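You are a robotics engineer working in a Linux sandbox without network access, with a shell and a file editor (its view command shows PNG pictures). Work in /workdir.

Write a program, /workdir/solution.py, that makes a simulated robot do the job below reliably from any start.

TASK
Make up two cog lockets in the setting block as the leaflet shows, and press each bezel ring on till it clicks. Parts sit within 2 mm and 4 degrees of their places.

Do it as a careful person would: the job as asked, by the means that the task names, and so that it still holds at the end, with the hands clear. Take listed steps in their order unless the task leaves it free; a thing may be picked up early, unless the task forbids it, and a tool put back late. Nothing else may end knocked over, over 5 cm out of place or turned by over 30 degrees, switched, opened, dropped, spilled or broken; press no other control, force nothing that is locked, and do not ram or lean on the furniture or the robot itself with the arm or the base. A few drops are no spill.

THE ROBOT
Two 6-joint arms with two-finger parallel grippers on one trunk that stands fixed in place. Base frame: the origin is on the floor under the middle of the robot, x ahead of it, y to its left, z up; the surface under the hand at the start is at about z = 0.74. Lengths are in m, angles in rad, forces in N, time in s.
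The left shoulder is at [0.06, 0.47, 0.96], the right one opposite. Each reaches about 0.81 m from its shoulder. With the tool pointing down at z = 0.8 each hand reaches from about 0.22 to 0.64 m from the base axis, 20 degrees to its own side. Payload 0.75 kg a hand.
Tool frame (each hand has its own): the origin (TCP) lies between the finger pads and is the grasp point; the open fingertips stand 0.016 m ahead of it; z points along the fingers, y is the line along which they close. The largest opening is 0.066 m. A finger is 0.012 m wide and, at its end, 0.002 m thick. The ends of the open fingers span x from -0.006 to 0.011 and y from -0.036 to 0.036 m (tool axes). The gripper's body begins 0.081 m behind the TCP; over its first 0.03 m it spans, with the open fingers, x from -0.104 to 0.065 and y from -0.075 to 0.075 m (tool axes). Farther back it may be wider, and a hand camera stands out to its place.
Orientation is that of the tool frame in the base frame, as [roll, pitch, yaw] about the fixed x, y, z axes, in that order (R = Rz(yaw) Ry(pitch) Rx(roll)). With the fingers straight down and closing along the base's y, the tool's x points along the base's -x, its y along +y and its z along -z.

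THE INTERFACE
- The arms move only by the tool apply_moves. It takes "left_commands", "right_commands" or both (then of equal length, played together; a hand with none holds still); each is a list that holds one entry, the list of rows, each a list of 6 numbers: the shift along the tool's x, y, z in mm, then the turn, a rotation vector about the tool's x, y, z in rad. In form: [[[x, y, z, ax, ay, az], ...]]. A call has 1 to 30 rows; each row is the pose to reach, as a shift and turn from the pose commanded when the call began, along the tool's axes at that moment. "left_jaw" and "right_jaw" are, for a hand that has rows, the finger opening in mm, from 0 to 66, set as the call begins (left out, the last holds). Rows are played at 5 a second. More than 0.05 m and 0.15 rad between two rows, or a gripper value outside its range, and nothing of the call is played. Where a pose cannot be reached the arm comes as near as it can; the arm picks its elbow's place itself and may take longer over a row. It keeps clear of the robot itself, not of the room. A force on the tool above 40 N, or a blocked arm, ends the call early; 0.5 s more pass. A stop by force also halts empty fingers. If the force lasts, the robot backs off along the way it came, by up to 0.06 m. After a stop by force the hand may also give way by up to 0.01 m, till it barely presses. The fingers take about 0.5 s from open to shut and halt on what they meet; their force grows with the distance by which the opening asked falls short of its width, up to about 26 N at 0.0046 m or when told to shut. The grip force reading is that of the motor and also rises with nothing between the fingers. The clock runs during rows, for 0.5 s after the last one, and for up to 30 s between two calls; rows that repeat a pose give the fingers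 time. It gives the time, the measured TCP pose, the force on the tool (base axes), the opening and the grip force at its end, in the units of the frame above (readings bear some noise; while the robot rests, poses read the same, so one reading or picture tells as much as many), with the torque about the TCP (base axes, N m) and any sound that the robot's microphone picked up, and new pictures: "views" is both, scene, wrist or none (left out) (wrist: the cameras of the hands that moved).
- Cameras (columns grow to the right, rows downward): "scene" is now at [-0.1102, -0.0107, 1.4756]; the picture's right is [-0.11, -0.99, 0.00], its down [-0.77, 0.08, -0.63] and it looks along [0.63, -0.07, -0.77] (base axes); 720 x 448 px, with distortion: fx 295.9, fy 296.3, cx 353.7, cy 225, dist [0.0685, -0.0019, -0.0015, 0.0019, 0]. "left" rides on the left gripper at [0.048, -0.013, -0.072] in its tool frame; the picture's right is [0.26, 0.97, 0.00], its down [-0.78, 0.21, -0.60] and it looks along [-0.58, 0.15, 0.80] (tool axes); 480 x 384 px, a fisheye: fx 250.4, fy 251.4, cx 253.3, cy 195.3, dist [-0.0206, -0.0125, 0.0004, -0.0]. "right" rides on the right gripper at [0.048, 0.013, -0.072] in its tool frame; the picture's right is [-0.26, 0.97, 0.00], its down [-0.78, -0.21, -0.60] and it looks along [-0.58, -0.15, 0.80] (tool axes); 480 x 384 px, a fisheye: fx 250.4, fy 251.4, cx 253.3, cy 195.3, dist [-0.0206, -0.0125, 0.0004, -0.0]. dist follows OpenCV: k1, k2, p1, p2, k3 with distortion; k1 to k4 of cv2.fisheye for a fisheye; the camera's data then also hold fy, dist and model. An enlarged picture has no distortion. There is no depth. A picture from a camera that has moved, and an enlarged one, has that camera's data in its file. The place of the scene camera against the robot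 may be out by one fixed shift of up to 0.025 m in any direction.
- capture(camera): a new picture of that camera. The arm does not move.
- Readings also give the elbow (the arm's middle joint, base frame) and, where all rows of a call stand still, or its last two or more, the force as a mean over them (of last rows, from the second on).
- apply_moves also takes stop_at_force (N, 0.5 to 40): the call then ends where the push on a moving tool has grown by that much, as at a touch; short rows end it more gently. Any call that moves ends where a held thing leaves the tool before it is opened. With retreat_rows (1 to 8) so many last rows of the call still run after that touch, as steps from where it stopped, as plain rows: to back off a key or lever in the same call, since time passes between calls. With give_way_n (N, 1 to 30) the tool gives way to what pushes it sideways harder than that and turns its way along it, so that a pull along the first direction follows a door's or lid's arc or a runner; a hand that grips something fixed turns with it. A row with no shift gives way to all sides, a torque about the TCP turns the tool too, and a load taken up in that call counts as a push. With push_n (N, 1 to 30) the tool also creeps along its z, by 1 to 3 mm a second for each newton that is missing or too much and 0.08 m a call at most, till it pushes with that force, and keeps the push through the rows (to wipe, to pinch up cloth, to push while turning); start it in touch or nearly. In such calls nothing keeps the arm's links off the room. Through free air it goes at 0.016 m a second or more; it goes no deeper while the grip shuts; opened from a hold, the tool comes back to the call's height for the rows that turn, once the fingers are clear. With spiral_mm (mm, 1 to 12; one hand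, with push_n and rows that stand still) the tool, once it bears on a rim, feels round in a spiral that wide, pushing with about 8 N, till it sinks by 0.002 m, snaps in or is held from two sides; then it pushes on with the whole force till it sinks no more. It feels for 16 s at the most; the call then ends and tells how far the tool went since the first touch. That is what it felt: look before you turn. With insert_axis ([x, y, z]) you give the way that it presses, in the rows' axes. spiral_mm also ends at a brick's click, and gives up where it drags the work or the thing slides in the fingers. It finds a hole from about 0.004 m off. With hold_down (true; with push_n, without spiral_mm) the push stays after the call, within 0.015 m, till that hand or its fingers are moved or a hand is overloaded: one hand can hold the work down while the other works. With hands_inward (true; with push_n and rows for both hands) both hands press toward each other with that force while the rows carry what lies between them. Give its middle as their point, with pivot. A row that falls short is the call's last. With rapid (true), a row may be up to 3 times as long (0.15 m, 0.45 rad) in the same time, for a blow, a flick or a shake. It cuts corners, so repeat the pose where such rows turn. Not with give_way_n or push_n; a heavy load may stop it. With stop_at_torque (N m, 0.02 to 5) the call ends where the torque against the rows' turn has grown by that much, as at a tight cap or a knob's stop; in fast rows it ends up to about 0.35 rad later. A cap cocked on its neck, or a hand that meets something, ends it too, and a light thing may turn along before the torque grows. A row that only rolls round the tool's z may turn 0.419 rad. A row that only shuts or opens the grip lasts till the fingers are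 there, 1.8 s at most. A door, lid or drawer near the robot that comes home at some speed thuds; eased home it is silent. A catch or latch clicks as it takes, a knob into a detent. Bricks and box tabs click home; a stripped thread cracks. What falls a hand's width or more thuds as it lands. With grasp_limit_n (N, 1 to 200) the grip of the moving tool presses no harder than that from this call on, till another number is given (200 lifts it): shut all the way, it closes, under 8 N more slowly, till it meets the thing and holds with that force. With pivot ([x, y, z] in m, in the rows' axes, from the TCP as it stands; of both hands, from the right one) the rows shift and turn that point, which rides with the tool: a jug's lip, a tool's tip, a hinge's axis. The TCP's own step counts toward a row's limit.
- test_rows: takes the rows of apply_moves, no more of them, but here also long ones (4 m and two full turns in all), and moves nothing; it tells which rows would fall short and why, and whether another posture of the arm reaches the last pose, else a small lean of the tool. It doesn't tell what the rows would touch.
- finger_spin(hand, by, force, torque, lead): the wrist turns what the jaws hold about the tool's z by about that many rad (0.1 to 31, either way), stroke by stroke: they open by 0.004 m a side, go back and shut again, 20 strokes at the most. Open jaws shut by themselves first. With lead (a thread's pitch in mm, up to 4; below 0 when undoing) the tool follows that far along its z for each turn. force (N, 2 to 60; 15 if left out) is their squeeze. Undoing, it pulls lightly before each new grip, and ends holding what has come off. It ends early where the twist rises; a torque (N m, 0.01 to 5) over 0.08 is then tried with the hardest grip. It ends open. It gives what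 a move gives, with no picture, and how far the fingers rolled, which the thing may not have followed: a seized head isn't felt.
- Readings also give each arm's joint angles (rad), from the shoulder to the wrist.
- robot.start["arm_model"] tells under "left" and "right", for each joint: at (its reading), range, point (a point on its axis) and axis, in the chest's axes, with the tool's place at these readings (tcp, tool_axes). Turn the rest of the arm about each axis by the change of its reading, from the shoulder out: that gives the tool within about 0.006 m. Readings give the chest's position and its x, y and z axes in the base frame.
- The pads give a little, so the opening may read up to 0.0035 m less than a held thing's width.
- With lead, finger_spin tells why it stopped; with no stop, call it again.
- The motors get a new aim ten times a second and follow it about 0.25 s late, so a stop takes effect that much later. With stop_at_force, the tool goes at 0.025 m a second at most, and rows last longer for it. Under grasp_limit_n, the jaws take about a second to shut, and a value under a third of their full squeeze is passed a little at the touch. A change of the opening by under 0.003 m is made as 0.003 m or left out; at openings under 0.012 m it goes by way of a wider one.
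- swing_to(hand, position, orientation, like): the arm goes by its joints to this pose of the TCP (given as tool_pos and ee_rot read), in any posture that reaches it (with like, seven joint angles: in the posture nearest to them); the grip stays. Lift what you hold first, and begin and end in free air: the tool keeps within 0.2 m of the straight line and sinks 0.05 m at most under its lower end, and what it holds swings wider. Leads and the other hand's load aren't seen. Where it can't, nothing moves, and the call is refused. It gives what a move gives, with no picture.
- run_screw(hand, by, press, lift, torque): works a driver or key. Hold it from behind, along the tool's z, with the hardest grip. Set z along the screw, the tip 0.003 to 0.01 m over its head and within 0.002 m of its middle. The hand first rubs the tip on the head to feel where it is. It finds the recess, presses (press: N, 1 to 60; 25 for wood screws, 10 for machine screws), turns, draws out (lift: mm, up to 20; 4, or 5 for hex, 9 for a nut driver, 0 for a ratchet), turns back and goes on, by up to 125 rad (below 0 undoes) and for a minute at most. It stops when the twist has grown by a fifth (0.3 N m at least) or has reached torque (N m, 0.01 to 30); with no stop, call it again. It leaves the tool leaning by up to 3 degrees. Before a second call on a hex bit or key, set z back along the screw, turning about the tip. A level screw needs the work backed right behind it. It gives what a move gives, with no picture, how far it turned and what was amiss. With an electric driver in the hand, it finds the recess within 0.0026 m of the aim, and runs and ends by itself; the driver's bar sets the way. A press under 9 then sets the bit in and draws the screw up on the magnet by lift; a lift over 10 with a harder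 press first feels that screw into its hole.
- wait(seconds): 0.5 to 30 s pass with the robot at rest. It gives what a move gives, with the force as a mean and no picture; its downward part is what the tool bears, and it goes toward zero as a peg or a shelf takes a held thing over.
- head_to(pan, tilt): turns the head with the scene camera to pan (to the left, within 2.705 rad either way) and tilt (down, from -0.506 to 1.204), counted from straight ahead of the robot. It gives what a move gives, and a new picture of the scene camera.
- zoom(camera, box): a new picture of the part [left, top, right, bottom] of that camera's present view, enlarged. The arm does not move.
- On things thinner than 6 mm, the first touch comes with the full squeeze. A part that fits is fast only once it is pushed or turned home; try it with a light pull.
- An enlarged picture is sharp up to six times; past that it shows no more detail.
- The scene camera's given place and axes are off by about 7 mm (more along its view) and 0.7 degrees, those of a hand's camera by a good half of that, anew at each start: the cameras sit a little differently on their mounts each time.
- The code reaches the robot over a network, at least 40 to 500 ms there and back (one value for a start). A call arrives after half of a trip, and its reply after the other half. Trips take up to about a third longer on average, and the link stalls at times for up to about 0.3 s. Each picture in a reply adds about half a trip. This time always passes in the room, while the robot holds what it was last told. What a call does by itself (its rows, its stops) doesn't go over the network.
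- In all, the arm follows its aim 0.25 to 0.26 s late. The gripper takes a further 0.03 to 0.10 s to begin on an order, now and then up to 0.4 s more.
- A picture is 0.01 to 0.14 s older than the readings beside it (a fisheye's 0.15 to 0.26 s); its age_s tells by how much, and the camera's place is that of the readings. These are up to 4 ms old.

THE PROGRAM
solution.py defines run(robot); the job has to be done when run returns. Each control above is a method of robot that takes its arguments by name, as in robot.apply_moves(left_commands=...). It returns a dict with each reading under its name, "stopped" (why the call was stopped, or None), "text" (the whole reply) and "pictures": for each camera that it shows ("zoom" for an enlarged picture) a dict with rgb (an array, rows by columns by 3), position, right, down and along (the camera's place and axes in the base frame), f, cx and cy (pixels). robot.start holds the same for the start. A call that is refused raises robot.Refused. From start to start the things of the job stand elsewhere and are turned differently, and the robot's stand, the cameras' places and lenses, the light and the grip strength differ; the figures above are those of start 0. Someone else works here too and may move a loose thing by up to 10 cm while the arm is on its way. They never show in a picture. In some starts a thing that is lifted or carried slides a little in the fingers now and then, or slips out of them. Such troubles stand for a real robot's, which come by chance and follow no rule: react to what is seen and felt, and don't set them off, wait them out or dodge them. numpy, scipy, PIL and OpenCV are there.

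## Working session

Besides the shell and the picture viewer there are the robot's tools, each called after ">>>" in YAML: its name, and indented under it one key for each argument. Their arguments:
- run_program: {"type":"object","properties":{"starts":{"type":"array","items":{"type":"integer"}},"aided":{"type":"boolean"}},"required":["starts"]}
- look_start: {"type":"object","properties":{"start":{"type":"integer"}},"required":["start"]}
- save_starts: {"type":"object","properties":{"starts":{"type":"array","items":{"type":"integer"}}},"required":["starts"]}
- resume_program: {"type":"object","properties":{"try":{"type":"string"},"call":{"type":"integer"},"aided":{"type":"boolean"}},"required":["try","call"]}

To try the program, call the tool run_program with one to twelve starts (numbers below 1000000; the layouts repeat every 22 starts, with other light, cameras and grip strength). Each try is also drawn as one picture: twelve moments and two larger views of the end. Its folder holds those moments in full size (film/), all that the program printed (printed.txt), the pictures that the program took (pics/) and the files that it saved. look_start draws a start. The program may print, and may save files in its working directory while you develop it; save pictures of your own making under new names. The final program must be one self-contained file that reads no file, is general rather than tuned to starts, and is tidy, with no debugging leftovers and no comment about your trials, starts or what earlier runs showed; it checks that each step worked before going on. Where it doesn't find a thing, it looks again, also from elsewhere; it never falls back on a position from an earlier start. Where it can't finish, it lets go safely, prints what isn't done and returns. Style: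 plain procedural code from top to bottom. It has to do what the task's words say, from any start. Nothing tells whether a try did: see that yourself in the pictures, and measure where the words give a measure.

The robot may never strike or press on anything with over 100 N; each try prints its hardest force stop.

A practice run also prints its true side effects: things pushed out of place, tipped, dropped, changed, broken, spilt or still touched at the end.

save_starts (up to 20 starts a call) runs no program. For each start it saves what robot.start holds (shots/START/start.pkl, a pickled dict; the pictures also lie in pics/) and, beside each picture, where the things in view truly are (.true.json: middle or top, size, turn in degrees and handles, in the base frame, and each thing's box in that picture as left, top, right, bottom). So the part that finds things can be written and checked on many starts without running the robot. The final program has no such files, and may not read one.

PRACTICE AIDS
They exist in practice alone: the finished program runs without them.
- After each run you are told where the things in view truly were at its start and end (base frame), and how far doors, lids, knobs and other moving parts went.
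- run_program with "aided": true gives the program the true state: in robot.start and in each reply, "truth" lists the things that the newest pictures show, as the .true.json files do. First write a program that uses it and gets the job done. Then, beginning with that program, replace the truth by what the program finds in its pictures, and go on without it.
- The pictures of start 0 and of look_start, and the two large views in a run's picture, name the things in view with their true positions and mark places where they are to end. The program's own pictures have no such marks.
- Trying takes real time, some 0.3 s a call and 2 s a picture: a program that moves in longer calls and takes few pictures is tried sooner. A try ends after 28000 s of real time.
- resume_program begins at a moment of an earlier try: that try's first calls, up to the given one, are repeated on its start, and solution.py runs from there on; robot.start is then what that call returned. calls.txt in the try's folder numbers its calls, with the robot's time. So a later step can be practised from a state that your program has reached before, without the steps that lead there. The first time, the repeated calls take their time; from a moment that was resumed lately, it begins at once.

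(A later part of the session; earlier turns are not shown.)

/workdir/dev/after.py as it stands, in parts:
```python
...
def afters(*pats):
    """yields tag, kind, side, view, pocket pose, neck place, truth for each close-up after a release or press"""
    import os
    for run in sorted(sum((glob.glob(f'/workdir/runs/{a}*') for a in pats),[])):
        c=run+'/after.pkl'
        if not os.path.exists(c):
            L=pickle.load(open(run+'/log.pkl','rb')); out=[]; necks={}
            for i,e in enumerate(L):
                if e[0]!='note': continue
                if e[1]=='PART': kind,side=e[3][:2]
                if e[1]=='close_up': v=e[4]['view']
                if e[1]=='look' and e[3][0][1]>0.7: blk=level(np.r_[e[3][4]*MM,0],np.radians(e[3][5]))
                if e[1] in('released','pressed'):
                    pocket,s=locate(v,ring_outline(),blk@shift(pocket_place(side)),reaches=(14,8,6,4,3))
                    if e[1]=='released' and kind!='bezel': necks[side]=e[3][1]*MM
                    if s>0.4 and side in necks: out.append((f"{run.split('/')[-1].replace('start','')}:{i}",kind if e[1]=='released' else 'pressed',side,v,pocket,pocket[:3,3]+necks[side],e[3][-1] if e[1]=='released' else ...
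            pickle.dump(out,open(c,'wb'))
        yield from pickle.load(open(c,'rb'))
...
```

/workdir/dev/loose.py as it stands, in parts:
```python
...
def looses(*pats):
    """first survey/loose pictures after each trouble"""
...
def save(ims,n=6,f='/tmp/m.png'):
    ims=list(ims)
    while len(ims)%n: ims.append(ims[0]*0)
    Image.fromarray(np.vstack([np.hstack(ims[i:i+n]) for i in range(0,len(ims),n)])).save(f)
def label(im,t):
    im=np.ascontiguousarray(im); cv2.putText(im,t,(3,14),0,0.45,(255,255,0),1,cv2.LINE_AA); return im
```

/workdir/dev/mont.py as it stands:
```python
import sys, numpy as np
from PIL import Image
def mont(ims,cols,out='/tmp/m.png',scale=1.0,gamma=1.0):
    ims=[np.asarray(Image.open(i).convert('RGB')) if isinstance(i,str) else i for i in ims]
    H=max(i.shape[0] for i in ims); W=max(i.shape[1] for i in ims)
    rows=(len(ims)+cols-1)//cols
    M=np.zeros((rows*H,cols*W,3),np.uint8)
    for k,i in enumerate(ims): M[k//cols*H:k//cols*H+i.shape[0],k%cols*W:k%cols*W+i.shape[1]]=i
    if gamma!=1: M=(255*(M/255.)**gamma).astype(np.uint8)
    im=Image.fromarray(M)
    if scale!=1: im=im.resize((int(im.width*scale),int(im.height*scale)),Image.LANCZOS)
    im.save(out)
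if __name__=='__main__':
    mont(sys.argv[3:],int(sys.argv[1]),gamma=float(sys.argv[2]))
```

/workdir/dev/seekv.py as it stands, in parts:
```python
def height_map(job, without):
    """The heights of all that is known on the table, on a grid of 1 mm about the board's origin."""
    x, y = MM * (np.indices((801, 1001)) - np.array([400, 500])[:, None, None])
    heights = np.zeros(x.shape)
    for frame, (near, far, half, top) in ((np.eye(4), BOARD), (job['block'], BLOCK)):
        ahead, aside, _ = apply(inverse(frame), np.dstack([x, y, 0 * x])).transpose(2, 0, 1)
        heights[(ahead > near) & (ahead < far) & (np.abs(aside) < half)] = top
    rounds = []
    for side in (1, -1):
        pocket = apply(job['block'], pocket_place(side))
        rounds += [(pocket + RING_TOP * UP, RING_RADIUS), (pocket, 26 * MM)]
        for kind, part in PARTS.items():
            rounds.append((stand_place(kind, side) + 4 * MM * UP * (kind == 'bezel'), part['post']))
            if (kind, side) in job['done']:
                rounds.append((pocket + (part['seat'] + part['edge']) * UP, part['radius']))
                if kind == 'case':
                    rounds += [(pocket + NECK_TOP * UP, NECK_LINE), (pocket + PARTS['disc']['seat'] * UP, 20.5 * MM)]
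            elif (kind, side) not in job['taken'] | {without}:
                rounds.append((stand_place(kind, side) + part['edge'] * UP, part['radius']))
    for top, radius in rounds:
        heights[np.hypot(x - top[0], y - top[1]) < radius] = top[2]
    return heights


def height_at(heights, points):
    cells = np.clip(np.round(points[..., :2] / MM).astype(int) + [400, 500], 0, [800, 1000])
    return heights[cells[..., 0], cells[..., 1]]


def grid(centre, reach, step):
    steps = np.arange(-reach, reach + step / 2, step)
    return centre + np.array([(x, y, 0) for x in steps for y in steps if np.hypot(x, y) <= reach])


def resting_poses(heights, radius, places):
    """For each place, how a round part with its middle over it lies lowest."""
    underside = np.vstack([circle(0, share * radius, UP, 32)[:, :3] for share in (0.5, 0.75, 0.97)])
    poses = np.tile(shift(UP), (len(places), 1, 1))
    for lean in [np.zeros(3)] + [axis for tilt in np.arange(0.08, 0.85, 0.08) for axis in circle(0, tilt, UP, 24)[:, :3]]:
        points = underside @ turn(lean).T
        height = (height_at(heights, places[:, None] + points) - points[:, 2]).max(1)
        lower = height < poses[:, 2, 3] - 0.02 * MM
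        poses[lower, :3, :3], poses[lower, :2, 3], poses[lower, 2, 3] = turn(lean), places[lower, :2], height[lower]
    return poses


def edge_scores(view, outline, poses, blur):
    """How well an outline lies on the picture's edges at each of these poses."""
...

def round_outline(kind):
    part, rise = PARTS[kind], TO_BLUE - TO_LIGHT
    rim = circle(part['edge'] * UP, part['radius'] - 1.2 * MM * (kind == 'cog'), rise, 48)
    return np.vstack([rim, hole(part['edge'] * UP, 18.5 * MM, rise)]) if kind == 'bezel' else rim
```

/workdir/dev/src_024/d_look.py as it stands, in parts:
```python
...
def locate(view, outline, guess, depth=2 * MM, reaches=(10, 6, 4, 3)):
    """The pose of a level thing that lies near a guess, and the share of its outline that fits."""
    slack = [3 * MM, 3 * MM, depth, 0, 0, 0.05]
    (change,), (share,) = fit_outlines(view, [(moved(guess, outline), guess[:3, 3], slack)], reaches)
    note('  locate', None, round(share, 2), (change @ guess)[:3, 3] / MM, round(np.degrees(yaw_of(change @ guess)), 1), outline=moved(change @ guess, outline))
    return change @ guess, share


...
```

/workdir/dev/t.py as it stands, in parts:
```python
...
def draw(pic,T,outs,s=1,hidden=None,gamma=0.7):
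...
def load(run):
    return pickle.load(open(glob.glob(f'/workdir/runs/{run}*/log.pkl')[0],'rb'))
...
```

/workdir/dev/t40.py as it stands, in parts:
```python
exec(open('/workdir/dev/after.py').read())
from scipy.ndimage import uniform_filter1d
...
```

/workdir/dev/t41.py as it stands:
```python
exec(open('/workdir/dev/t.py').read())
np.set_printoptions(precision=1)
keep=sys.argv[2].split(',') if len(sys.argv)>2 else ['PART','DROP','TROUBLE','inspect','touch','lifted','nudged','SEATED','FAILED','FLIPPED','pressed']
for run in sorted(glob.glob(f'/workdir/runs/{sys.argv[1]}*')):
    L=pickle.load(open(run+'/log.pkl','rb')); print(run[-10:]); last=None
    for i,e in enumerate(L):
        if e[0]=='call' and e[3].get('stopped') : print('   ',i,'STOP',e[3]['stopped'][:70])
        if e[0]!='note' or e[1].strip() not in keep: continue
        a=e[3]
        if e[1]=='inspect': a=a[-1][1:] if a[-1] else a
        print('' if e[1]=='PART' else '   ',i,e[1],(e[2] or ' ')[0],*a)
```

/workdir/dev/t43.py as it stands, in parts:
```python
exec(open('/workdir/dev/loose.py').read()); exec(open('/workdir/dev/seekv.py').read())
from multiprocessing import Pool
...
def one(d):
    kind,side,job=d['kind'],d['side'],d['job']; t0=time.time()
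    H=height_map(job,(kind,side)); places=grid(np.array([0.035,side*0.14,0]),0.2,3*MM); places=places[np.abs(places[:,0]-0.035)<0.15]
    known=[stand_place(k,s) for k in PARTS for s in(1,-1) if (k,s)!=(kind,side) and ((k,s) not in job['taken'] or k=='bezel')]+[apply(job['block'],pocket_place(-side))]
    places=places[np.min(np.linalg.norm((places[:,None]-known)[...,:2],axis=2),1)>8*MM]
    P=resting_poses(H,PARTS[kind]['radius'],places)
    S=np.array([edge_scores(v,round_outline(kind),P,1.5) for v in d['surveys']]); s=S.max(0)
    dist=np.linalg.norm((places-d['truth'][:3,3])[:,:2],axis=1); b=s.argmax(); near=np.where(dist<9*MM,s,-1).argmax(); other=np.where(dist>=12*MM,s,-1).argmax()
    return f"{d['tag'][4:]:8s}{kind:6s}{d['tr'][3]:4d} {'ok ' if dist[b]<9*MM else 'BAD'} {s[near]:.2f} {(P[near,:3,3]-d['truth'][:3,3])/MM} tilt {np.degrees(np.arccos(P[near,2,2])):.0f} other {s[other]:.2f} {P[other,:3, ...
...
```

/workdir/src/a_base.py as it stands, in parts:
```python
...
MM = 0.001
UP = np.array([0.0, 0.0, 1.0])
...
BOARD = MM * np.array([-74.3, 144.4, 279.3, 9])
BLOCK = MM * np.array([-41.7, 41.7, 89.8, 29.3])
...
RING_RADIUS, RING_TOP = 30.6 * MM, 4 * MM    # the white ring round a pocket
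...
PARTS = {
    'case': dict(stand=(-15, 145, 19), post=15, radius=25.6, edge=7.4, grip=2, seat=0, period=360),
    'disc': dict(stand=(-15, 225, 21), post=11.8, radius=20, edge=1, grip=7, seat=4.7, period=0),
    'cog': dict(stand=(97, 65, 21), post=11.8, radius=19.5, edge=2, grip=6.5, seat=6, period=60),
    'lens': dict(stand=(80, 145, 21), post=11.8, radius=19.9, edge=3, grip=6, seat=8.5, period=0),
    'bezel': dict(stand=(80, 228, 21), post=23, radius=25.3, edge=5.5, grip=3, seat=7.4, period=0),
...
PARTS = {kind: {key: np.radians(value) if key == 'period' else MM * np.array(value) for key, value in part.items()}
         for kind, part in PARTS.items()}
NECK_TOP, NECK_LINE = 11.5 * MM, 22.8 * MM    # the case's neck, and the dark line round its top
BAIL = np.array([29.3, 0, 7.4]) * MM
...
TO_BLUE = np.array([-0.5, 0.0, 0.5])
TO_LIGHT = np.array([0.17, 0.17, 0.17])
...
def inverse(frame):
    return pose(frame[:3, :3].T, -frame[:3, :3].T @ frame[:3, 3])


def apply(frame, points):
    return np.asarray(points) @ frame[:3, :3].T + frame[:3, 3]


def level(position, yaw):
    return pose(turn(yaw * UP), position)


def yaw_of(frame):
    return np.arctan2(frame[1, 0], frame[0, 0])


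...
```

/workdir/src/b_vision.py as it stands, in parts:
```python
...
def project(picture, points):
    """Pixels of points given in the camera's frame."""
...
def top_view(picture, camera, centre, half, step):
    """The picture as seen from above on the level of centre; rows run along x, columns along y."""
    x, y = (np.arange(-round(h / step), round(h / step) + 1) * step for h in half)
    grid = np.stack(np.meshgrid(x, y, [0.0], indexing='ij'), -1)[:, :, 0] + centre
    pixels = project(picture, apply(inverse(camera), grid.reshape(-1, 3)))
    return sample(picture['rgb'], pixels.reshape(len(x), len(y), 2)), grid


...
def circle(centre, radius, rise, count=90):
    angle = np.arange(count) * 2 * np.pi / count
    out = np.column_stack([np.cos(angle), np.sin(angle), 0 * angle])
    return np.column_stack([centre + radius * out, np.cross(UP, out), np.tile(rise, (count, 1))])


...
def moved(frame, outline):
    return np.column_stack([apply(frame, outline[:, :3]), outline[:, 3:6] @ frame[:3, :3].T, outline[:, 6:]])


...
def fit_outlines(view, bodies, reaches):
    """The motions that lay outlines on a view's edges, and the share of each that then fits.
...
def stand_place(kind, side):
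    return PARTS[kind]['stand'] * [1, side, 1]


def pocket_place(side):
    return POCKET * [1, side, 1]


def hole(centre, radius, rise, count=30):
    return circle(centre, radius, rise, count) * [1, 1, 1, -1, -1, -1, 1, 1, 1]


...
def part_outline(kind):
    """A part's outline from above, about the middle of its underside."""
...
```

```bash
cd /workdir; python3 - <<'E'
s=open('dev/seekv.py').read()
a=s.index('def height_map'); b=s.index('def height_at')
s='''def round_things(job):
    """The known round things, lower ones first: the middle of the top, and the radius."""
    for side in (1, -1):
        pocket = apply(job['block'], pocket_place(side))
        yield from [(pocket + RING_TOP * UP, RING_RADIUS), (pocket, 26 * MM)]
        for kind, part in PARTS.items():
            yield stand_place(kind, side) + 4 * MM * UP * (kind == 'bezel'), part['post']
            if (kind, side) not in job['taken']:
                yield stand_place(kind, side) + part['edge'] * UP, part['radius']
            if (kind, side) in job['done']:
                yield pocket + (part['seat'] + part['edge']) * UP, part['radius']
            if (kind, side) in job['done'] and kind == 'case':
                yield from [(pocket + NECK_TOP * UP, NECK_LINE), (pocket + PARTS['disc']['seat'] * UP, 20.5 * MM)]


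def height_map(job):
    """The heights of all that is known on the table, on a grid of 1 mm about the board's origin."""
    x, y = MM * (np.indices((801, 1001)) - np.array([400, 500])[:, None, None])
    heights = np.zeros(x.shape)
    for frame, (near, far, half, top) in ((np.eye(4), BOARD), (job['block'], BLOCK)):
        ahead, aside, _ = apply(inverse(frame), np.dstack([x, y, 0 * x])).transpose(2, 0, 1)
        heights[(ahead > near) & (ahead < far) & (np.abs(aside) < half)] = top
    for top, radius in round_things(job):
        heights[np.hypot(x - top[0], y - top[1]) < radius] = top[2]
    return heights


def covered(view, points):
    """The same view with the pixels of a convex thing hidden as well."""
    pixels = project(view['picture'], apply(inverse(view['camera']), points)).clip(-5000, 5000)
    return dict(view, hidden=cv2.fillConvexPoly(np.uint8(view['hidden']), cv2.convexHull(pixels.astype(np.int32)), 1) > 0)


def unknown_only(view, job):
    for top, radius in round_things(job):
        rim = circle(top, radius + 2.5 * MM, UP, 24)[:, :3]
        view = covered(view, np.vstack([rim, rim - min(12 * MM, max(0, top[2] - BOARD[3])) * UP * (top[2] < BLOCK[3])]))
    return view


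'''+s[b:]
s=s.replace("circle(0, share * radius, UP, 32)[:, :3] for share in (0.5, 0.75, 0.97)","circle(0, share * radius, UP, 24)[:, :3] for share in (0.55, 0.8, 0.97)").replace("np.arange(0.08, 0.85, 0.08) for axis in circle(0, tilt, UP, 24)","np.arange(0.09, 0.85, 0.09) for axis in circle(0, tilt, UP, 16)")
open('dev/seekv.py','w').write(s)
s=open('dev/t43.py').read()
s=s.replace("H=height_map(job,(kind,side))","job=dict(job,taken=job['taken']|{(kind,side)}); H=height_map(job)")
s=s.replace("    places=places[np.min(np.linalg.norm((places[:,None]-known)[...,:2],axis=2),1)>8*MM]\n","")
s=s.replace("edge_scores(v,","edge_scores(unknown_only(v,job),").replace('Pool(4)','Pool(2)')
open('dev/t43.py','w').write(s)
E
time OMP_NUM_THREADS=1 python3 dev/t43.py 026
```

```text
44:50   case    15 ok  0.46 [1.4 2.2 1.3] tilt 15 other 0.36 [78.  8.  9.] 5s
44:220  case     0 ok  0.67 [ 0.4  0.9 -0.3] tilt 0 other 0.34 [   3.  -124.    15.6] 5s
44:404  case     0 ok  0.64 [ 0.7  1.1 -0.3] tilt 0 other 0.39 [159.    0.    5.9] 5s
44:1323 lens   180 ok  0.77 [ 1.  -0.1 -0.5] tilt 0 other 0.56 [-48.   48.   27.2] 5s
44:1823 bezel   14 ok  0.76 [-2.  -1.   0.2] tilt 15 other 0.20 [ 27. 216.   9.] 5s
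44:2019 bezel    0 ok  0.72 [ 2.1  0.5 -0.3] tilt 0 other 0.19 [-27.   78.   38.3] 5s
44:2123 bezel    0 ok  0.55 [-0.6  2.7  8.3] tilt 21 other 0.21 [-42.  -12.   25.8] 5s
45:48   case     0 BAD 0.20 [-0.6 -0.9  0.7] tilt 0 other 0.39 [ 81.  -25.   16.4] 5s
45:173  case    15 ok  0.58 [-2.6 -5.9 -5.3] tilt 26 other 0.35 [-42.   45.   26.9] 5s
45:229  case     0 ok  0.48 [-1.6  1.8 -1.7] tilt 15 other 0.36 [78.  0.  9.] 5s
45:369  disc    20 ok  0.48 [-1.   0.   0.3] tilt 21 other 0.41 [81. -7.  9.] 5s
45:420  disc     0 ok  0.69 [-0.3  1.5  0.5] tilt 0 other 0.39 [90. -7.  9.] 5s
45:518  disc     0 ok  0.84 [-0.8  0.5  0.5] tilt 0 other 0.36 [93. 17.  9.] 5s
45:629  disc     0 ok  0.82 [-0.1  0.6  0.5] tilt 0 other 0.38 [93. -4.  9.] 5s
45:718  disc     0 ok  0.88 [ 1.7 -1.3  0.5] tilt 0 other 0.47 [-24.  234.   17.6] 5s
45:774  disc     0 ok  0.92 [-0.9 -1.5  0.5] tilt 0 other 0.39 [93. -9.  9.] 5s
45:832  disc     0 ok  0.94 [-0.  -1.3  0.5] tilt 0 other 0.41 [ 96. -12.   9.] 5s
45:1180 lens    19 BAD 0.70 [-0.5 -2.7  0.2] tilt 21 other 0.89 [  39. -112.    9.] 5s
45:1381 bezel    0 ok  0.20 [-1.   4.8  3.7] tilt 0 other 0.18 [  33. -145.    9.] 5s
45:1487 bezel    1 ok  0.43 [-1.2  1.5 -0.3] tilt 0 other 0.20 [ 45. -61.  39.] 5s
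45:1665 bezel   29 ok  0.86 [-1.3 -0.7 -0.1] tilt 26 other 0.20 [ 51. 177.   9.] 5s
46:50   case    19 BAD 0.41 [-0.6  1.3  0.5] tilt 15 other 0.41 [ 81.  -25.   16.4] 5s
46:157  case    32 ok  0.69 [-0.6 -2.8  0.4] tilt 26 other 0.38 [75. -3.  9.] 5s
46:634  cog      0 ok  0.78 [ 1.  0. -0.] tilt 0 other 0.43 [-54.  -40.   20.1] 5s
46:1013 lens    20 ok  0.47 [-1.   2.  -0.4] tilt 21 other 0.36 [ 72. -10.   9.] 5s
46:1156 lens    46 ok  0.70 [-5.   1.   1.2] tilt 46 other 0.54 [  6. 114.   9.] 5s
46:1244 lens    40 ok  0.62 [-4.   0.   0.1] tilt 36 other 0.57 [-51.   45.   21.7] 5s
46:1500 bezel   15 ok  0.69 [ 0.  -1.   2.3] tilt 15 other 0.21 [78. 11.  9.] 5s
47:46   case     0 ok  0.47 [0.4 0.1 0.7] tilt 0 other 0.36 [78.  8.  9.] 5s
47:426  disc    14 ok  0.78 [ 1.   0.  -4.5] tilt 0 other 0.49 [-51.   39.   21.8] 5s
47:500  disc     0 ok  0.87 [ 1.  -1.   0.5] tilt 0 other 0.51 [  3.  123.   14.9] 5s
47:679  disc     0 ok  0.92 [1.  1.  0.5] tilt 0 other 0.39 [ 0. 96.  9.] 5s
47:774  cog      0 ok  0.78 [ 0.  1. -0.] tilt 0 other 0.53 [ 57.  -82.   20.1] 5s
47:924  cog     19 BAD 0.68 [-1.   1.   0.6] tilt 21 other 0.84 [  3. 108.   9.] 5s
47:982  cog     24 BAD 0.58 [-1.  -2.  -0.8] tilt 21 other 0.84 [  3. 108.   9.] 5s
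47:1155 lens   180 BAD 0.08 [-7.   5.   4.6] tilt 15 other 0.36 [ 90. -13.   9.] 5s
47:1288 bezel   29 ok  0.81 [0.  1.  2.1] tilt 31 other 0.18 [-15. -94.  40.] 5s
47:1341 bezel   30 ok  0.87 [-1.   0.   1.1] tilt 31 other 0.18 [  78.  -145.    17.4] 5s
47:1394 bezel   19 ok  0.33 [1.  0.  2.6] tilt 21 other 0.16 [ 9.  20.  42.5] 5s
real	1m39.306s
user	2m49.747s
sys	0m21.918s
```

```bash
cd /workdir; python3 - <<'E'
s=open('dev/seekv.py').read()
a=s.index('def round_outline')
s=s[:a]+'''def rim_outline(kind):
    part = PARTS[kind]
    return circle(part['edge'] * UP, part['radius'] - 1.2 * MM * (kind == 'cog'), TO_BLUE - TO_LIGHT, 60)


def tilt_of(frame):
    return np.arccos(min(1, frame[2, 2]))


def locate2(view, outline, guess, depth=2 * MM, reaches=(10, 6, 4, 3)):
    tip = min(0.08, tilt_of(guess))
    slack = [3 * MM, 3 * MM, depth + tip * 20 * MM, tip, tip, 0.05]
    (change,), (share,) = fit_outlines(view, [(moved(guess, outline), guess[:3, 3], slack)], reaches)
    return change @ guess, share


def find_part2(view, job, kind, near, reach, mode=0):
    poses = resting_poses(height_map(job), kind, grid(near, reach, 1 * MM))
    period, outline = PARTS[kind]['period'], part_outline(kind)
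    if kind == 'case' and mode: outline[:, 6:] = TO_BLUE - TO_LIGHT
    s = edge_scores(view, rim_outline(kind), poses, 2)
    guess, share = locate2(view, rim_outline(kind), poses[s.argmax()], 1 * MM)
    poses = guess @ np.array([level(0, yaw) for yaw in np.arange(-period / 2, period / 2 + 0.01, 0.03)])
    guess = poses[edge_scores(view, outline, poses, 2).argmax()]
    fine, fits = locate2(view, outline, guess, 1 * MM)
    return (fine if fits > 0.6 else guess), share, fits, s.max()
'''
s=s.replace("def resting_poses(heights, radius, places):","def resting_poses(heights, kind, places):").replace("circle(0, share * radius, UP, 24)[:, :3] for share in (0.55, 0.8, 0.97)])","circle(0, share * PARTS[kind]['radius'], UP, 24)[:, :3] for share in (0.55, 0.8, 0.98)])\n    if kind == 'bezel':\n        underside[:48, 2] = 4 * MM")
open('dev/seekv.py','w').write(s)
E
cat > dev/t44.py <<'E'
exec(open('/workdir/dev/loose.py').read()); exec(open('/workdir/dev/seekv.py').read())
np.set_printoptions(precision=1)
ims=[]; seen=set(); rng=np.random.default_rng(0)
for d in looses(*sys.argv[1:]):
    key=(d['tag'][:6],d['kind'],d['side'],tuple(np.round(d['truth'][:2,3]/0.012)))
    if key in seen or 'near' not in d: continue
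    seen.add(key); kind,side=d['kind'],d['side']; job=dict(d['job'],taken=d['job']['taken']|{(kind,side)}); T=d['truth2']; v=d['near']
    f,share,fits,s=find_part2(v,job,kind,T[:3,3]+rng.uniform(-4,4,3)*MM,12*MM,1)
    print(f"{d['tag'][4:]:8s}{kind:6s}{d['tr'][3]:4d} {np.degrees(tilt_of(f)):3.0f} {s:.2f} {share:.2f} {fits:.2f}",(f[:3,3]-T[:3,3])/MM,round(np.degrees(yaw_of(f)-yaw_of(T))) if PARTS[kind]['period'] else '')
    if share<0.75 or kind=='case': ims.append(label(draw(v['picture'],v['camera'],[moved(f,rim_outline(kind)),moved(f,part_outline(kind))],s=0.62),f"{d['tag'][4:]} {kind} {share:.2f}"))
save(ims,6)
E
time python3 dev/t44.py 026
```

```text
44:50   case    15  16 0.53 0.80 0.87 [-0.8 -0.9  1.5] -2
44:220  case     0   0 0.71 0.90 0.93 [ 0.2 -0.7  0.2] 0
44:404  case     0   0 0.64 0.95 1.00 [ 1.4 -0.1  0.1] 0
44:1401 bezel    6   7 0.38 0.45 0.99 [ 0.6 -0.9  1. ] 
44:1591 bezel    2  11 0.27 0.43 0.39 [ 2.2 -0.4  6.5] 
44:1823 bezel   14  16 0.64 0.90 0.00 [-1.  -0.2 -2. ] 
44:2019 bezel    0   0 0.68 1.00 0.00 [ 1.2 -1.2 -2.3] 
44:2123 bezel    0   0 0.68 1.00 0.00 [-0.6 -1.  -2.3] 
45:48   case     0   0 0.51 0.77 0.88 [-0.  -0.7  0.4] 0
45:173  case    15  21 0.33 0.50 0.59 [ 0.6 -0.  -7.3] 6
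45:229  case     0  10 0.49 0.95 1.00 [-0.5 -0.6 -0.5] 2
45:369  disc    20  21 0.78 0.98 0.90 [-0.3  0.5 -0.3] 
45:420  disc     0   0 0.87 1.00 1.00 [-0.7  0.9 -0.4] 
45:518  disc     0   0 0.88 1.00 1.00 [0.7 0.4 0.1] 
45:629  disc     0   0 0.84 1.00 1.00 [-0.4  0.3  0. ] 
45:718  disc     0   0 0.88 1.00 1.00 [ 0.3 -0.9 -0.1] 
45:774  disc     0   0 0.85 1.00 1.00 [ 0.4 -0.6 -0.2] 
45:832  disc     0   0 0.82 1.00 1.00 [ 0.5 -0.6  0.1] 
45:1180 lens    19  18 0.50 0.92 0.87 [-1.  -1.4 -0.2] 
45:1433 bezel    0   0 0.74 0.70 1.00 [-1.3 -0.4 -0.3] 
45:1487 bezel    1   0 0.50 0.90 0.50 [ 0.4  0.3 -1.7] 
45:1665 bezel   29  26 0.75 0.87 0.18 [-2.2 -1.2 -1.6] 
46:50   case    19  20 0.56 0.83 0.91 [-1.4 -1.1  1.3] -4
46:157  case    32  30 0.60 0.93 0.97 [-0.2 -3.3 -0.1] -2
46:634  cog      0   0 0.47 0.28 0.96 [-0.5  0.6  0.6] 0
46:1013 lens    20  20 0.36 0.78 0.35 [-0.5  1.5  0.7] 
46:1156 lens    46  43 0.64 1.00 0.73 [-3.4  0.1  1.9] 
46:1244 lens    40  37 0.67 0.98 0.80 [-3.3 -0.9  2.4] 
46:1500 bezel   15  13 0.70 0.82 0.23 [ 0.3 -0.2 -1. ] 
46:1690 bezel    9  14 0.33 0.48 0.61 [-0.  -0.2  0.8] 
47:46   case     0   0 0.67 0.93 0.93 [-0.1 -0.2  0.6] 0
47:183  case     5   5 0.40 0.72 0.80 [ 0.5 -0.6  0.1] 0
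47:426  disc    14  13 0.85 0.98 0.89 [-0.3 -0.3 -0.1] 
47:500  disc     0   0 0.89 1.00 1.00 [0.4 0.1 1.5] 
47:679  disc     0   0 0.87 1.00 1.00 [0.3 0.9 0.4] 
47:774  cog      0   0 0.47 0.30 0.96 [-1.2  0.1  0.8] 0
47:924  cog     19  18 0.47 0.32 0.82 [-0.7 -0.1  0.7] -2
47:982  cog     24  24 0.46 0.28 0.87 [-0.1  0.3  0.4] -3
47:1288 bezel   29  25 0.83 0.88 0.21 [-1.7  1.4 -0.9] 
47:1341 bezel   30  26 0.76 0.92 0.19 [-1.9  1.4 -1.2] 
47:1394 bezel   19  20 0.31 0.70 0.72 [ 1.4  0.7 -0.4] 
47:1606 bezel    0   3 0.45 0.75 0.82 [-0.2 -0.3  0.1] 
real	0m15.084s
user	0m14.764s
sys	0m0.520s
```

View /tmp/m.png

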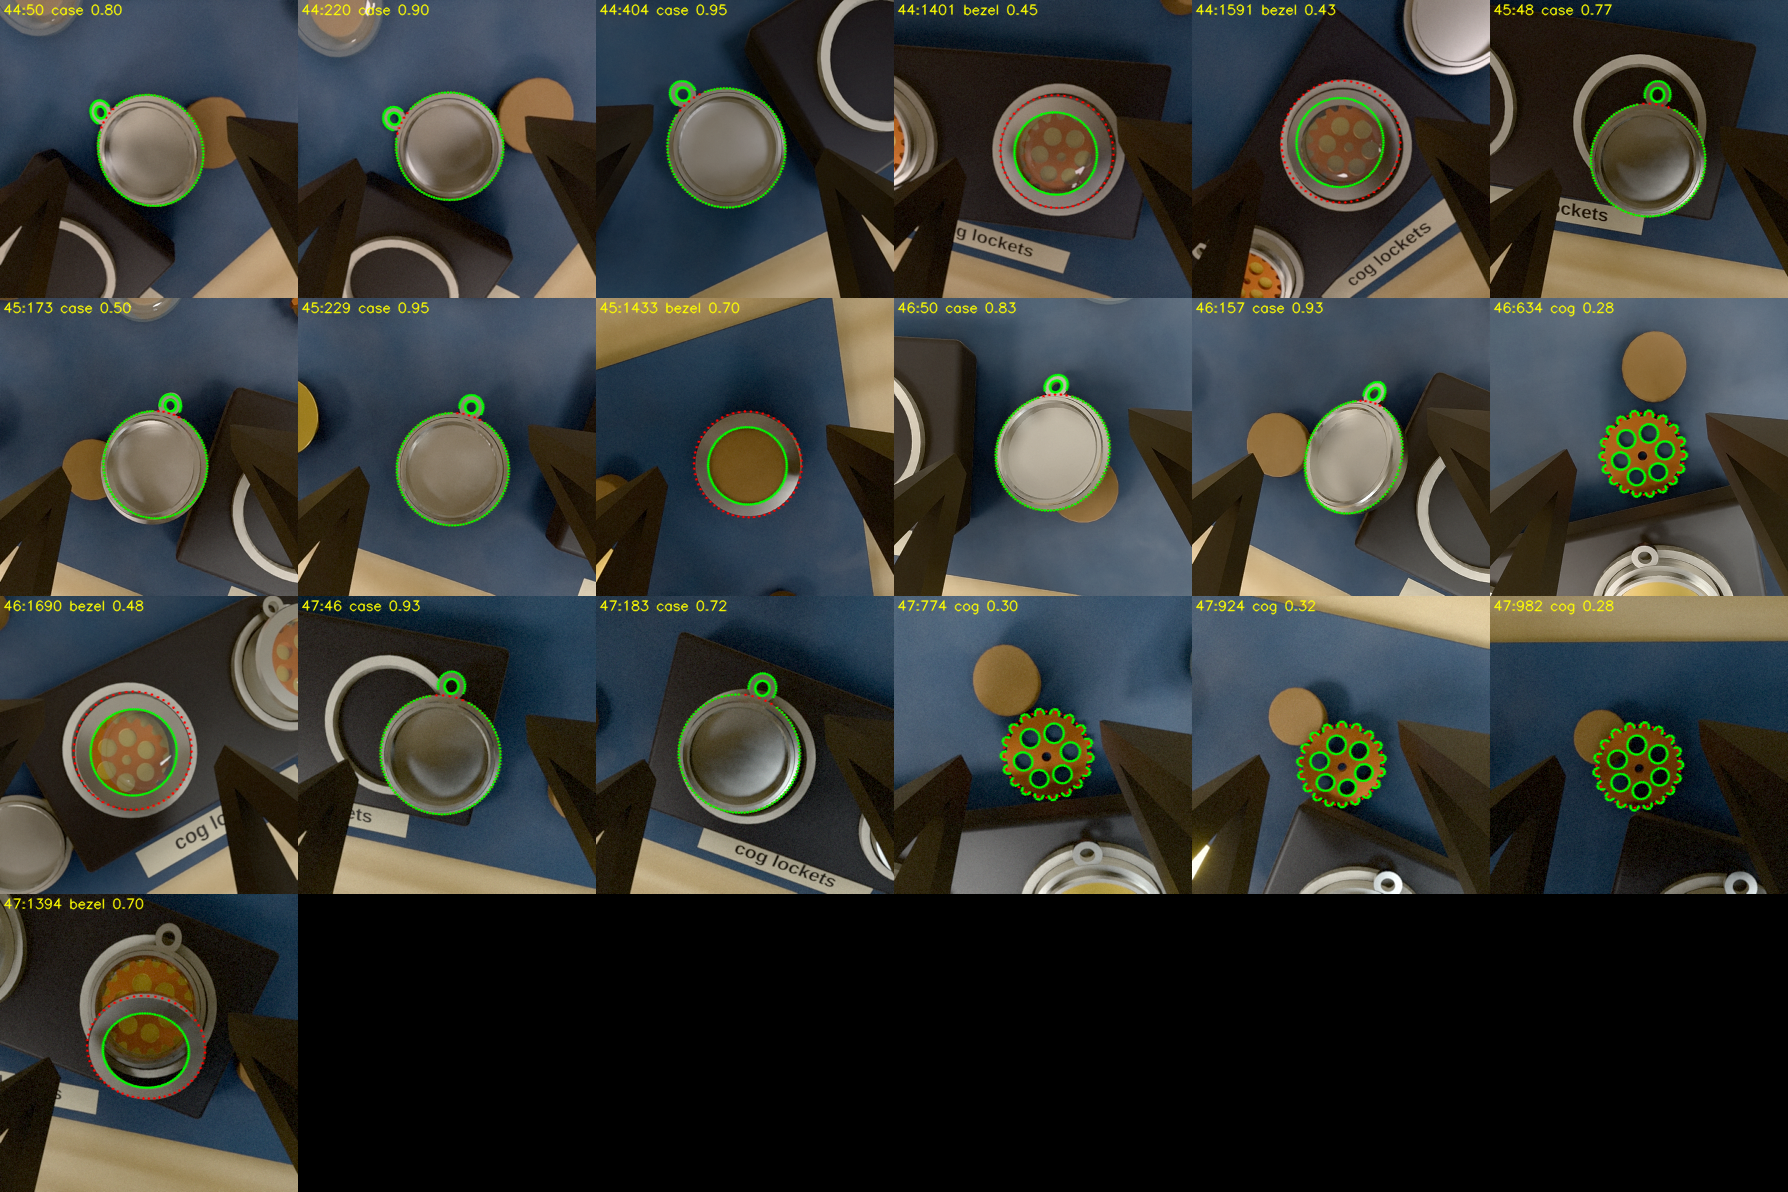

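```bash
cd /workdir; cat > dev/t45.py <<'E'
exec(open('/workdir/dev/after.py').read()); exec(open('/workdir/dev/seekv.py').read())
np.set_printoptions(precision=2)
R={}
for run in sorted(glob.glob('/workdir/runs/024*'))[::2]:
    L=pickle.load(open(run+'/log.pkl','rb'))
    for i,e in enumerate(L):
        if e[0]!='note': continue
        if e[1]=='PART': kind,side=e[3][:2]
        if e[1]=='close_up': v=e[4]['view']
        if e[1]=='look': taken=e[4]['taken']
        if e[1]=='  search':
            old=L[i+1][3]; job=dict(block=np.eye(4),taken=taken|{(kind,side)},done=set())
            f,share,fits,s=find_part2(v,job,kind,stand_place(kind,side),12*MM,1)
            R.setdefault(kind,[]).append([s,share,fits,old[0],*(f[:3,3]/MM-old[1]),np.degrees(yaw_of(f))-old[2],np.degrees(tilt_of(f))])
holes=part_outline('cog')[162:]
for tag,kind,side,v,pocket,neck,tr in afters('024'):
    if tag.startswith('024_27') and side==1: continue
    if kind=='pressed':
        f,s=locate(v,part_outline('bezel'),level(neck+8.5*MM*UP,0),depth=4*MM); neck=f[:3,3]*[1,1,0]+neck*UP
    if kind in('case','pressed','lens'):
        yaws=np.arange(-np.pi,np.pi,0.004); P=np.array([level(neck,yaw_of(pocket)+y) for y in yaws])
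        s=edge_scores(v,hole(BAIL,2.7*MM,-TO_LIGHT),P,2)
        if kind!='lens': R.setdefault('bail '+kind,[]).append([s.max(),s[abs(yaws)>0.3].max(),np.degrees(yaws[s.argmax()])-(tr[2] if kind=='case' else tr[1][2])])
    if kind in('cog','pressed'):
        yaws=np.arange(-.52,.53,0.03); P=np.array([level(neck+5.7*MM*UP,yaw_of(pocket)+y) for y in yaws])
        s=edge_scores(v,holes,P,3); f,sh=locate(v,holes,P[s.argmax()],depth=4*MM)
        R.setdefault('cog '+kind,[]).append([s.max(),sh,np.degrees(yaw_of(f)-yaw_of(pocket))-(tr[2] if kind=='cog' else tr[2][2])])
for k,a in R.items(): a=np.array(a); print(k,len(a),'\n  mean',a.mean(0),'\n  min',a.min(0),'\n  max',a.max(0))
E
python3 dev/t45.py; python3 - <<'E'
exec(open('/workdir/dev/t.py').read())
out=[]
for run in sorted(glob.glob('/workdir/runs/026*')):
    L=pickle.load(open(run+'/log.pkl','rb'))
    for i,e in enumerate(L):
        if e[0]=='note' and e[1]=='lifted' and L[i+1][0]=='call' and not L[i+1][3]['stopped']:
            n=e[2]; j=i
            while L[j][0]!='call' or L[j][1]!='apply_moves': j-=1
            k=i
            while not(L[k][0]=='note' and L[k][1]=='close_up'): k-=1
            z=L[k][4]['view']['hand'][2,3]
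            out.append((z+L[i+1][3][n+'_tool_pos'][2]-L[j][3][n+'_tool_pos'][2])/MM)
print(np.sort(out).round())
E
```

```text
case 12 
  mean [ 0.74  0.95  1.    0.97 -0.   -0.   -0.01  0.03  0.  ] 
  min [ 0.69  0.95  1.    0.92 -0.01 -0.01 -0.07 -0.02  0.  ] 
  max [0.79 0.95 1.   1.   0.   0.01 0.06 0.07 0.  ]
disc 12 
  mean [ 0.87  1.    1.    1.   -0.   -0.   -0.04  0.    0.  ] 
  min [ 0.85  1.    1.    1.   -0.01 -0.01 -0.08 -0.    0.  ] 
  max [0.9  1.   1.   1.   0.   0.   0.01 0.   0.  ]
cog 12 
  mean [ 0.48  0.26  0.95  0.95  0.   -0.   -0.    0.8   0.  ] 
  min [ 0.4   0.18  0.88  0.86 -0.   -0.01 -0.04  0.76  0.  ] 
  max [0.54 0.37 0.99 0.99 0.01 0.   0.04 0.86 0.  ]
lens 12 
  mean [ 0.74  0.98  0.98  0.97  0.    0.    0.01 -0.    0.  ] 
  min [ 0.72  0.93  0.93  0.92 -0.   -0.01 -0.06 -0.    0.  ] 
  max [0.77 1.   1.   1.   0.   0.01 0.04 0.   0.  ]
bezel 12 
  mean [ 0.73  0.67  1.    1.   -0.   -0.01 -0.14 -0.    0.  ] 
  min [ 0.63  0.6   1.    1.   -0.02 -0.03 -0.22 -0.    0.  ] 
  max [ 0.83  0.78  1.    1.    0.01  0.01 -0.07  0.    0.  ]
bail case 23 
  mean [ 0.72 -0.01  0.05] 
  min [ 0.64 -0.12 -0.63] 
  max [0.76 0.07 0.37]
cog cog 23 
  mean [ 0.62  0.89 -0.17] 
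  min [ 0.49  0.83 -0.67] 
  max [0.66 0.93 0.56]
bail pressed 22 
  mean [ 0.69  0.05 -0.14] 
  min [ 0.65 -0.05 -0.63] 
  max [0.75 0.13 0.68]
cog pressed 22 
  mean [0.58 0.93 0.15] 
  min [ 0.48  0.87 -0.61] 
  max [0.63 0.98 0.69]
[64. 65. 65. 67. 67. 68. 70. 70. 72. 72. 73. 74. 74. 74. 74. 74. 74. 74. 74. 74. 74. 74. 74. 74. 74. 74. 75. 75. 75. 75. 75. 75. 76. 76. 76. 76. 76. 76. 76. 76. 76. 76. 76. 76. 76. 76. 76. 77. 77. 77. 77. 77. 78. 78.
 78. 78. 79. 79. 79. 79. 80. 81. 81. 83. 83.]
```

```bash
cd /workdir; python3 dev/t41.py '026_start4[567]' twist,pressed | cut -c1-170; grep -c settle runs/026*/notes.txt; python3 - <<'E'
exec(open('/workdir/dev/t.py').read())
import collections
n=[]
for run in sorted(glob.glob('/workdir/runs/026*')):
    L=pickle.load(open(run+'/log.pkl','rb')); k=0
    for e in L:
        if e[0]=='note':
            if e[1]=='   settle': k+=1
            elif k: n.append(k); k=0
print(sorted(collections.Counter(n).items()))
E
```

```text
26_start45
    574 STOP stopped in row 4 (right hand): the held thing left the tool; the comma
    682 STOP stopped in row 4 (right hand): the held thing left the tool; the comma
    879 STOP stopped in row 1 (left hand): the force on the tool passed its limit a
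    944 STOP stopped in row 3 (left hand): the held thing left the tool; the comman
    1007 STOP stopped in row 4 (left hand): the held thing left the tool; the comman
    1432 STOP stopped in row 5 (right hand): the held thing left the tool; the comma
    1608 pressed r ('bezel', [-0.2, 0.6, 7.3], 88, 0) ('case', [-0.5, 0.9, 0.3], 2, 0) ('cog', [-0.0, 1.6, 5.0], 0, 0)
    1625   twist r -2.0 [-0.5  0.1  9.1] 49.8
    1627   twist r -0.2 [-0.5 -0.4  9.3] 49.8
    1871 pressed r ('bezel', [0.2, -0.6, 7.3], -25, 0) ('case', [-0.1, -0.2, 0.3], 0, 0) ('cog', [0.0, -1.6, 5.0], 3, 0)
26_start46
    1615 pressed r ('bezel', [-0.8, -1.0, 7.3], 20, 0) ('case', [-1.2, -0.9, 0.3], -2, 0) ('cog', [-0.8, -1.0, 6.0], 0, 0)
    1638   twist r 2.0 [ 0.2 -0.1  9.2] 50.2
    1640   twist r 0.4 [0.5 0.2 9.3] 50.2
    1642   twist r -0.1 [0.1 0.1 9.2] 50.2
    1750 STOP stopped in row 4 (left hand): the held thing left the tool; the comman
    1876 STOP stopped in row 3 (right hand): the held thing left the tool; the comma
    1998 STOP stopped in row 4 (left hand): the held thing left the tool; the comman
    2045 pressed r ('bezel', [-1.2, -1.0, 3.3], -18, 7) ('case', [-13.9, 70.3, -21.7], 26, 0) ('cog', [-1.2, 3.0, 1.0], -1, 0)
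26_start47
    295 STOP stopped in row 4 (right hand): the held thing left the tool; the comma
    558 STOP stopped in row 4 (left hand): the held thing left the tool; the comman
    619 STOP stopped in row 3 (left hand): the held thing left the tool; the comman
    678 STOP stopped in row 4 (left hand): the held thing left the tool; the comman
    735 STOP stopped in row 4 (left hand): the held thing left the tool; the comman
    1340 STOP stopped in row 1 (right hand): the held thing left the tool; the comma
    1393 STOP stopped in row 12 (right hand): the held thing left the tool; the comm
    1563 pressed r ('bezel', [-0.1, -0.7, 7.3], 58, 0) ('case', [-0.4, -1.1, 0.3], 1, 0) ('cog', [-0.1, -0.7, 6.0], -1, 0)
    1729 pressed r ('bezel', [-0.7, -0.5, 7.3], -10, 0) ('case', [-1.0, -0.9, 0.3], 2, 0) ('cog', [-0.6, -1.4, 5.0], -2, 0)
    1754   twist r -2.0 [ 0.  -0.2  8.7] 50.3
    1756   twist r -0.2 [ 0.1 -0.4  8.7] 50.3
    1758   twist r -0.2 [ 0.1 -0.3  8.8] 50.3
runs/026_start44/notes.txt:444
runs/026_start45/notes.txt:267
runs/026_start46/notes.txt:311
runs/026_start47/notes.txt:270
[(1, 157), (2, 171), (3, 51), (4, 30), (5, 17), (6, 6), (7, 2), (9, 2), (10, 2), (11, 2), (12, 2), (13, 1), (14, 1), (16, 2), (18, 3), (20, 2), (23, 1), (25, 5)]
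```

```bash
cd /workdir; python3 - <<'E'
exec(open('/workdir/dev/loose.py').read())
d=[d for d in looses('026_start47')][0]; v=d['surveys'][0]
rgb,g=top_view(v['picture'],v['camera'],np.array([-0.058,0,0.009]),(0.02,0.06),0.5*MM)
m=(rgb.sum(2)>2*np.median(rgb.sum(2))); import scipy.ndimage as N
lab,n=N.label(N.binary_closing(m,iterations=3)); k=lab[40,120]; P=g[lab==k]; print(P.min(0)/MM,P.max(0)/MM)
ims=[draw(v['picture'],v['camera'],[],s=1) for v in d['surveys']]; ims.append(cv2.resize(rgb.astype(np.uint8),(480,384))); save(ims,3)
E
```

```text
[-78. -60.   9.] [-38.  60.   9.]
```

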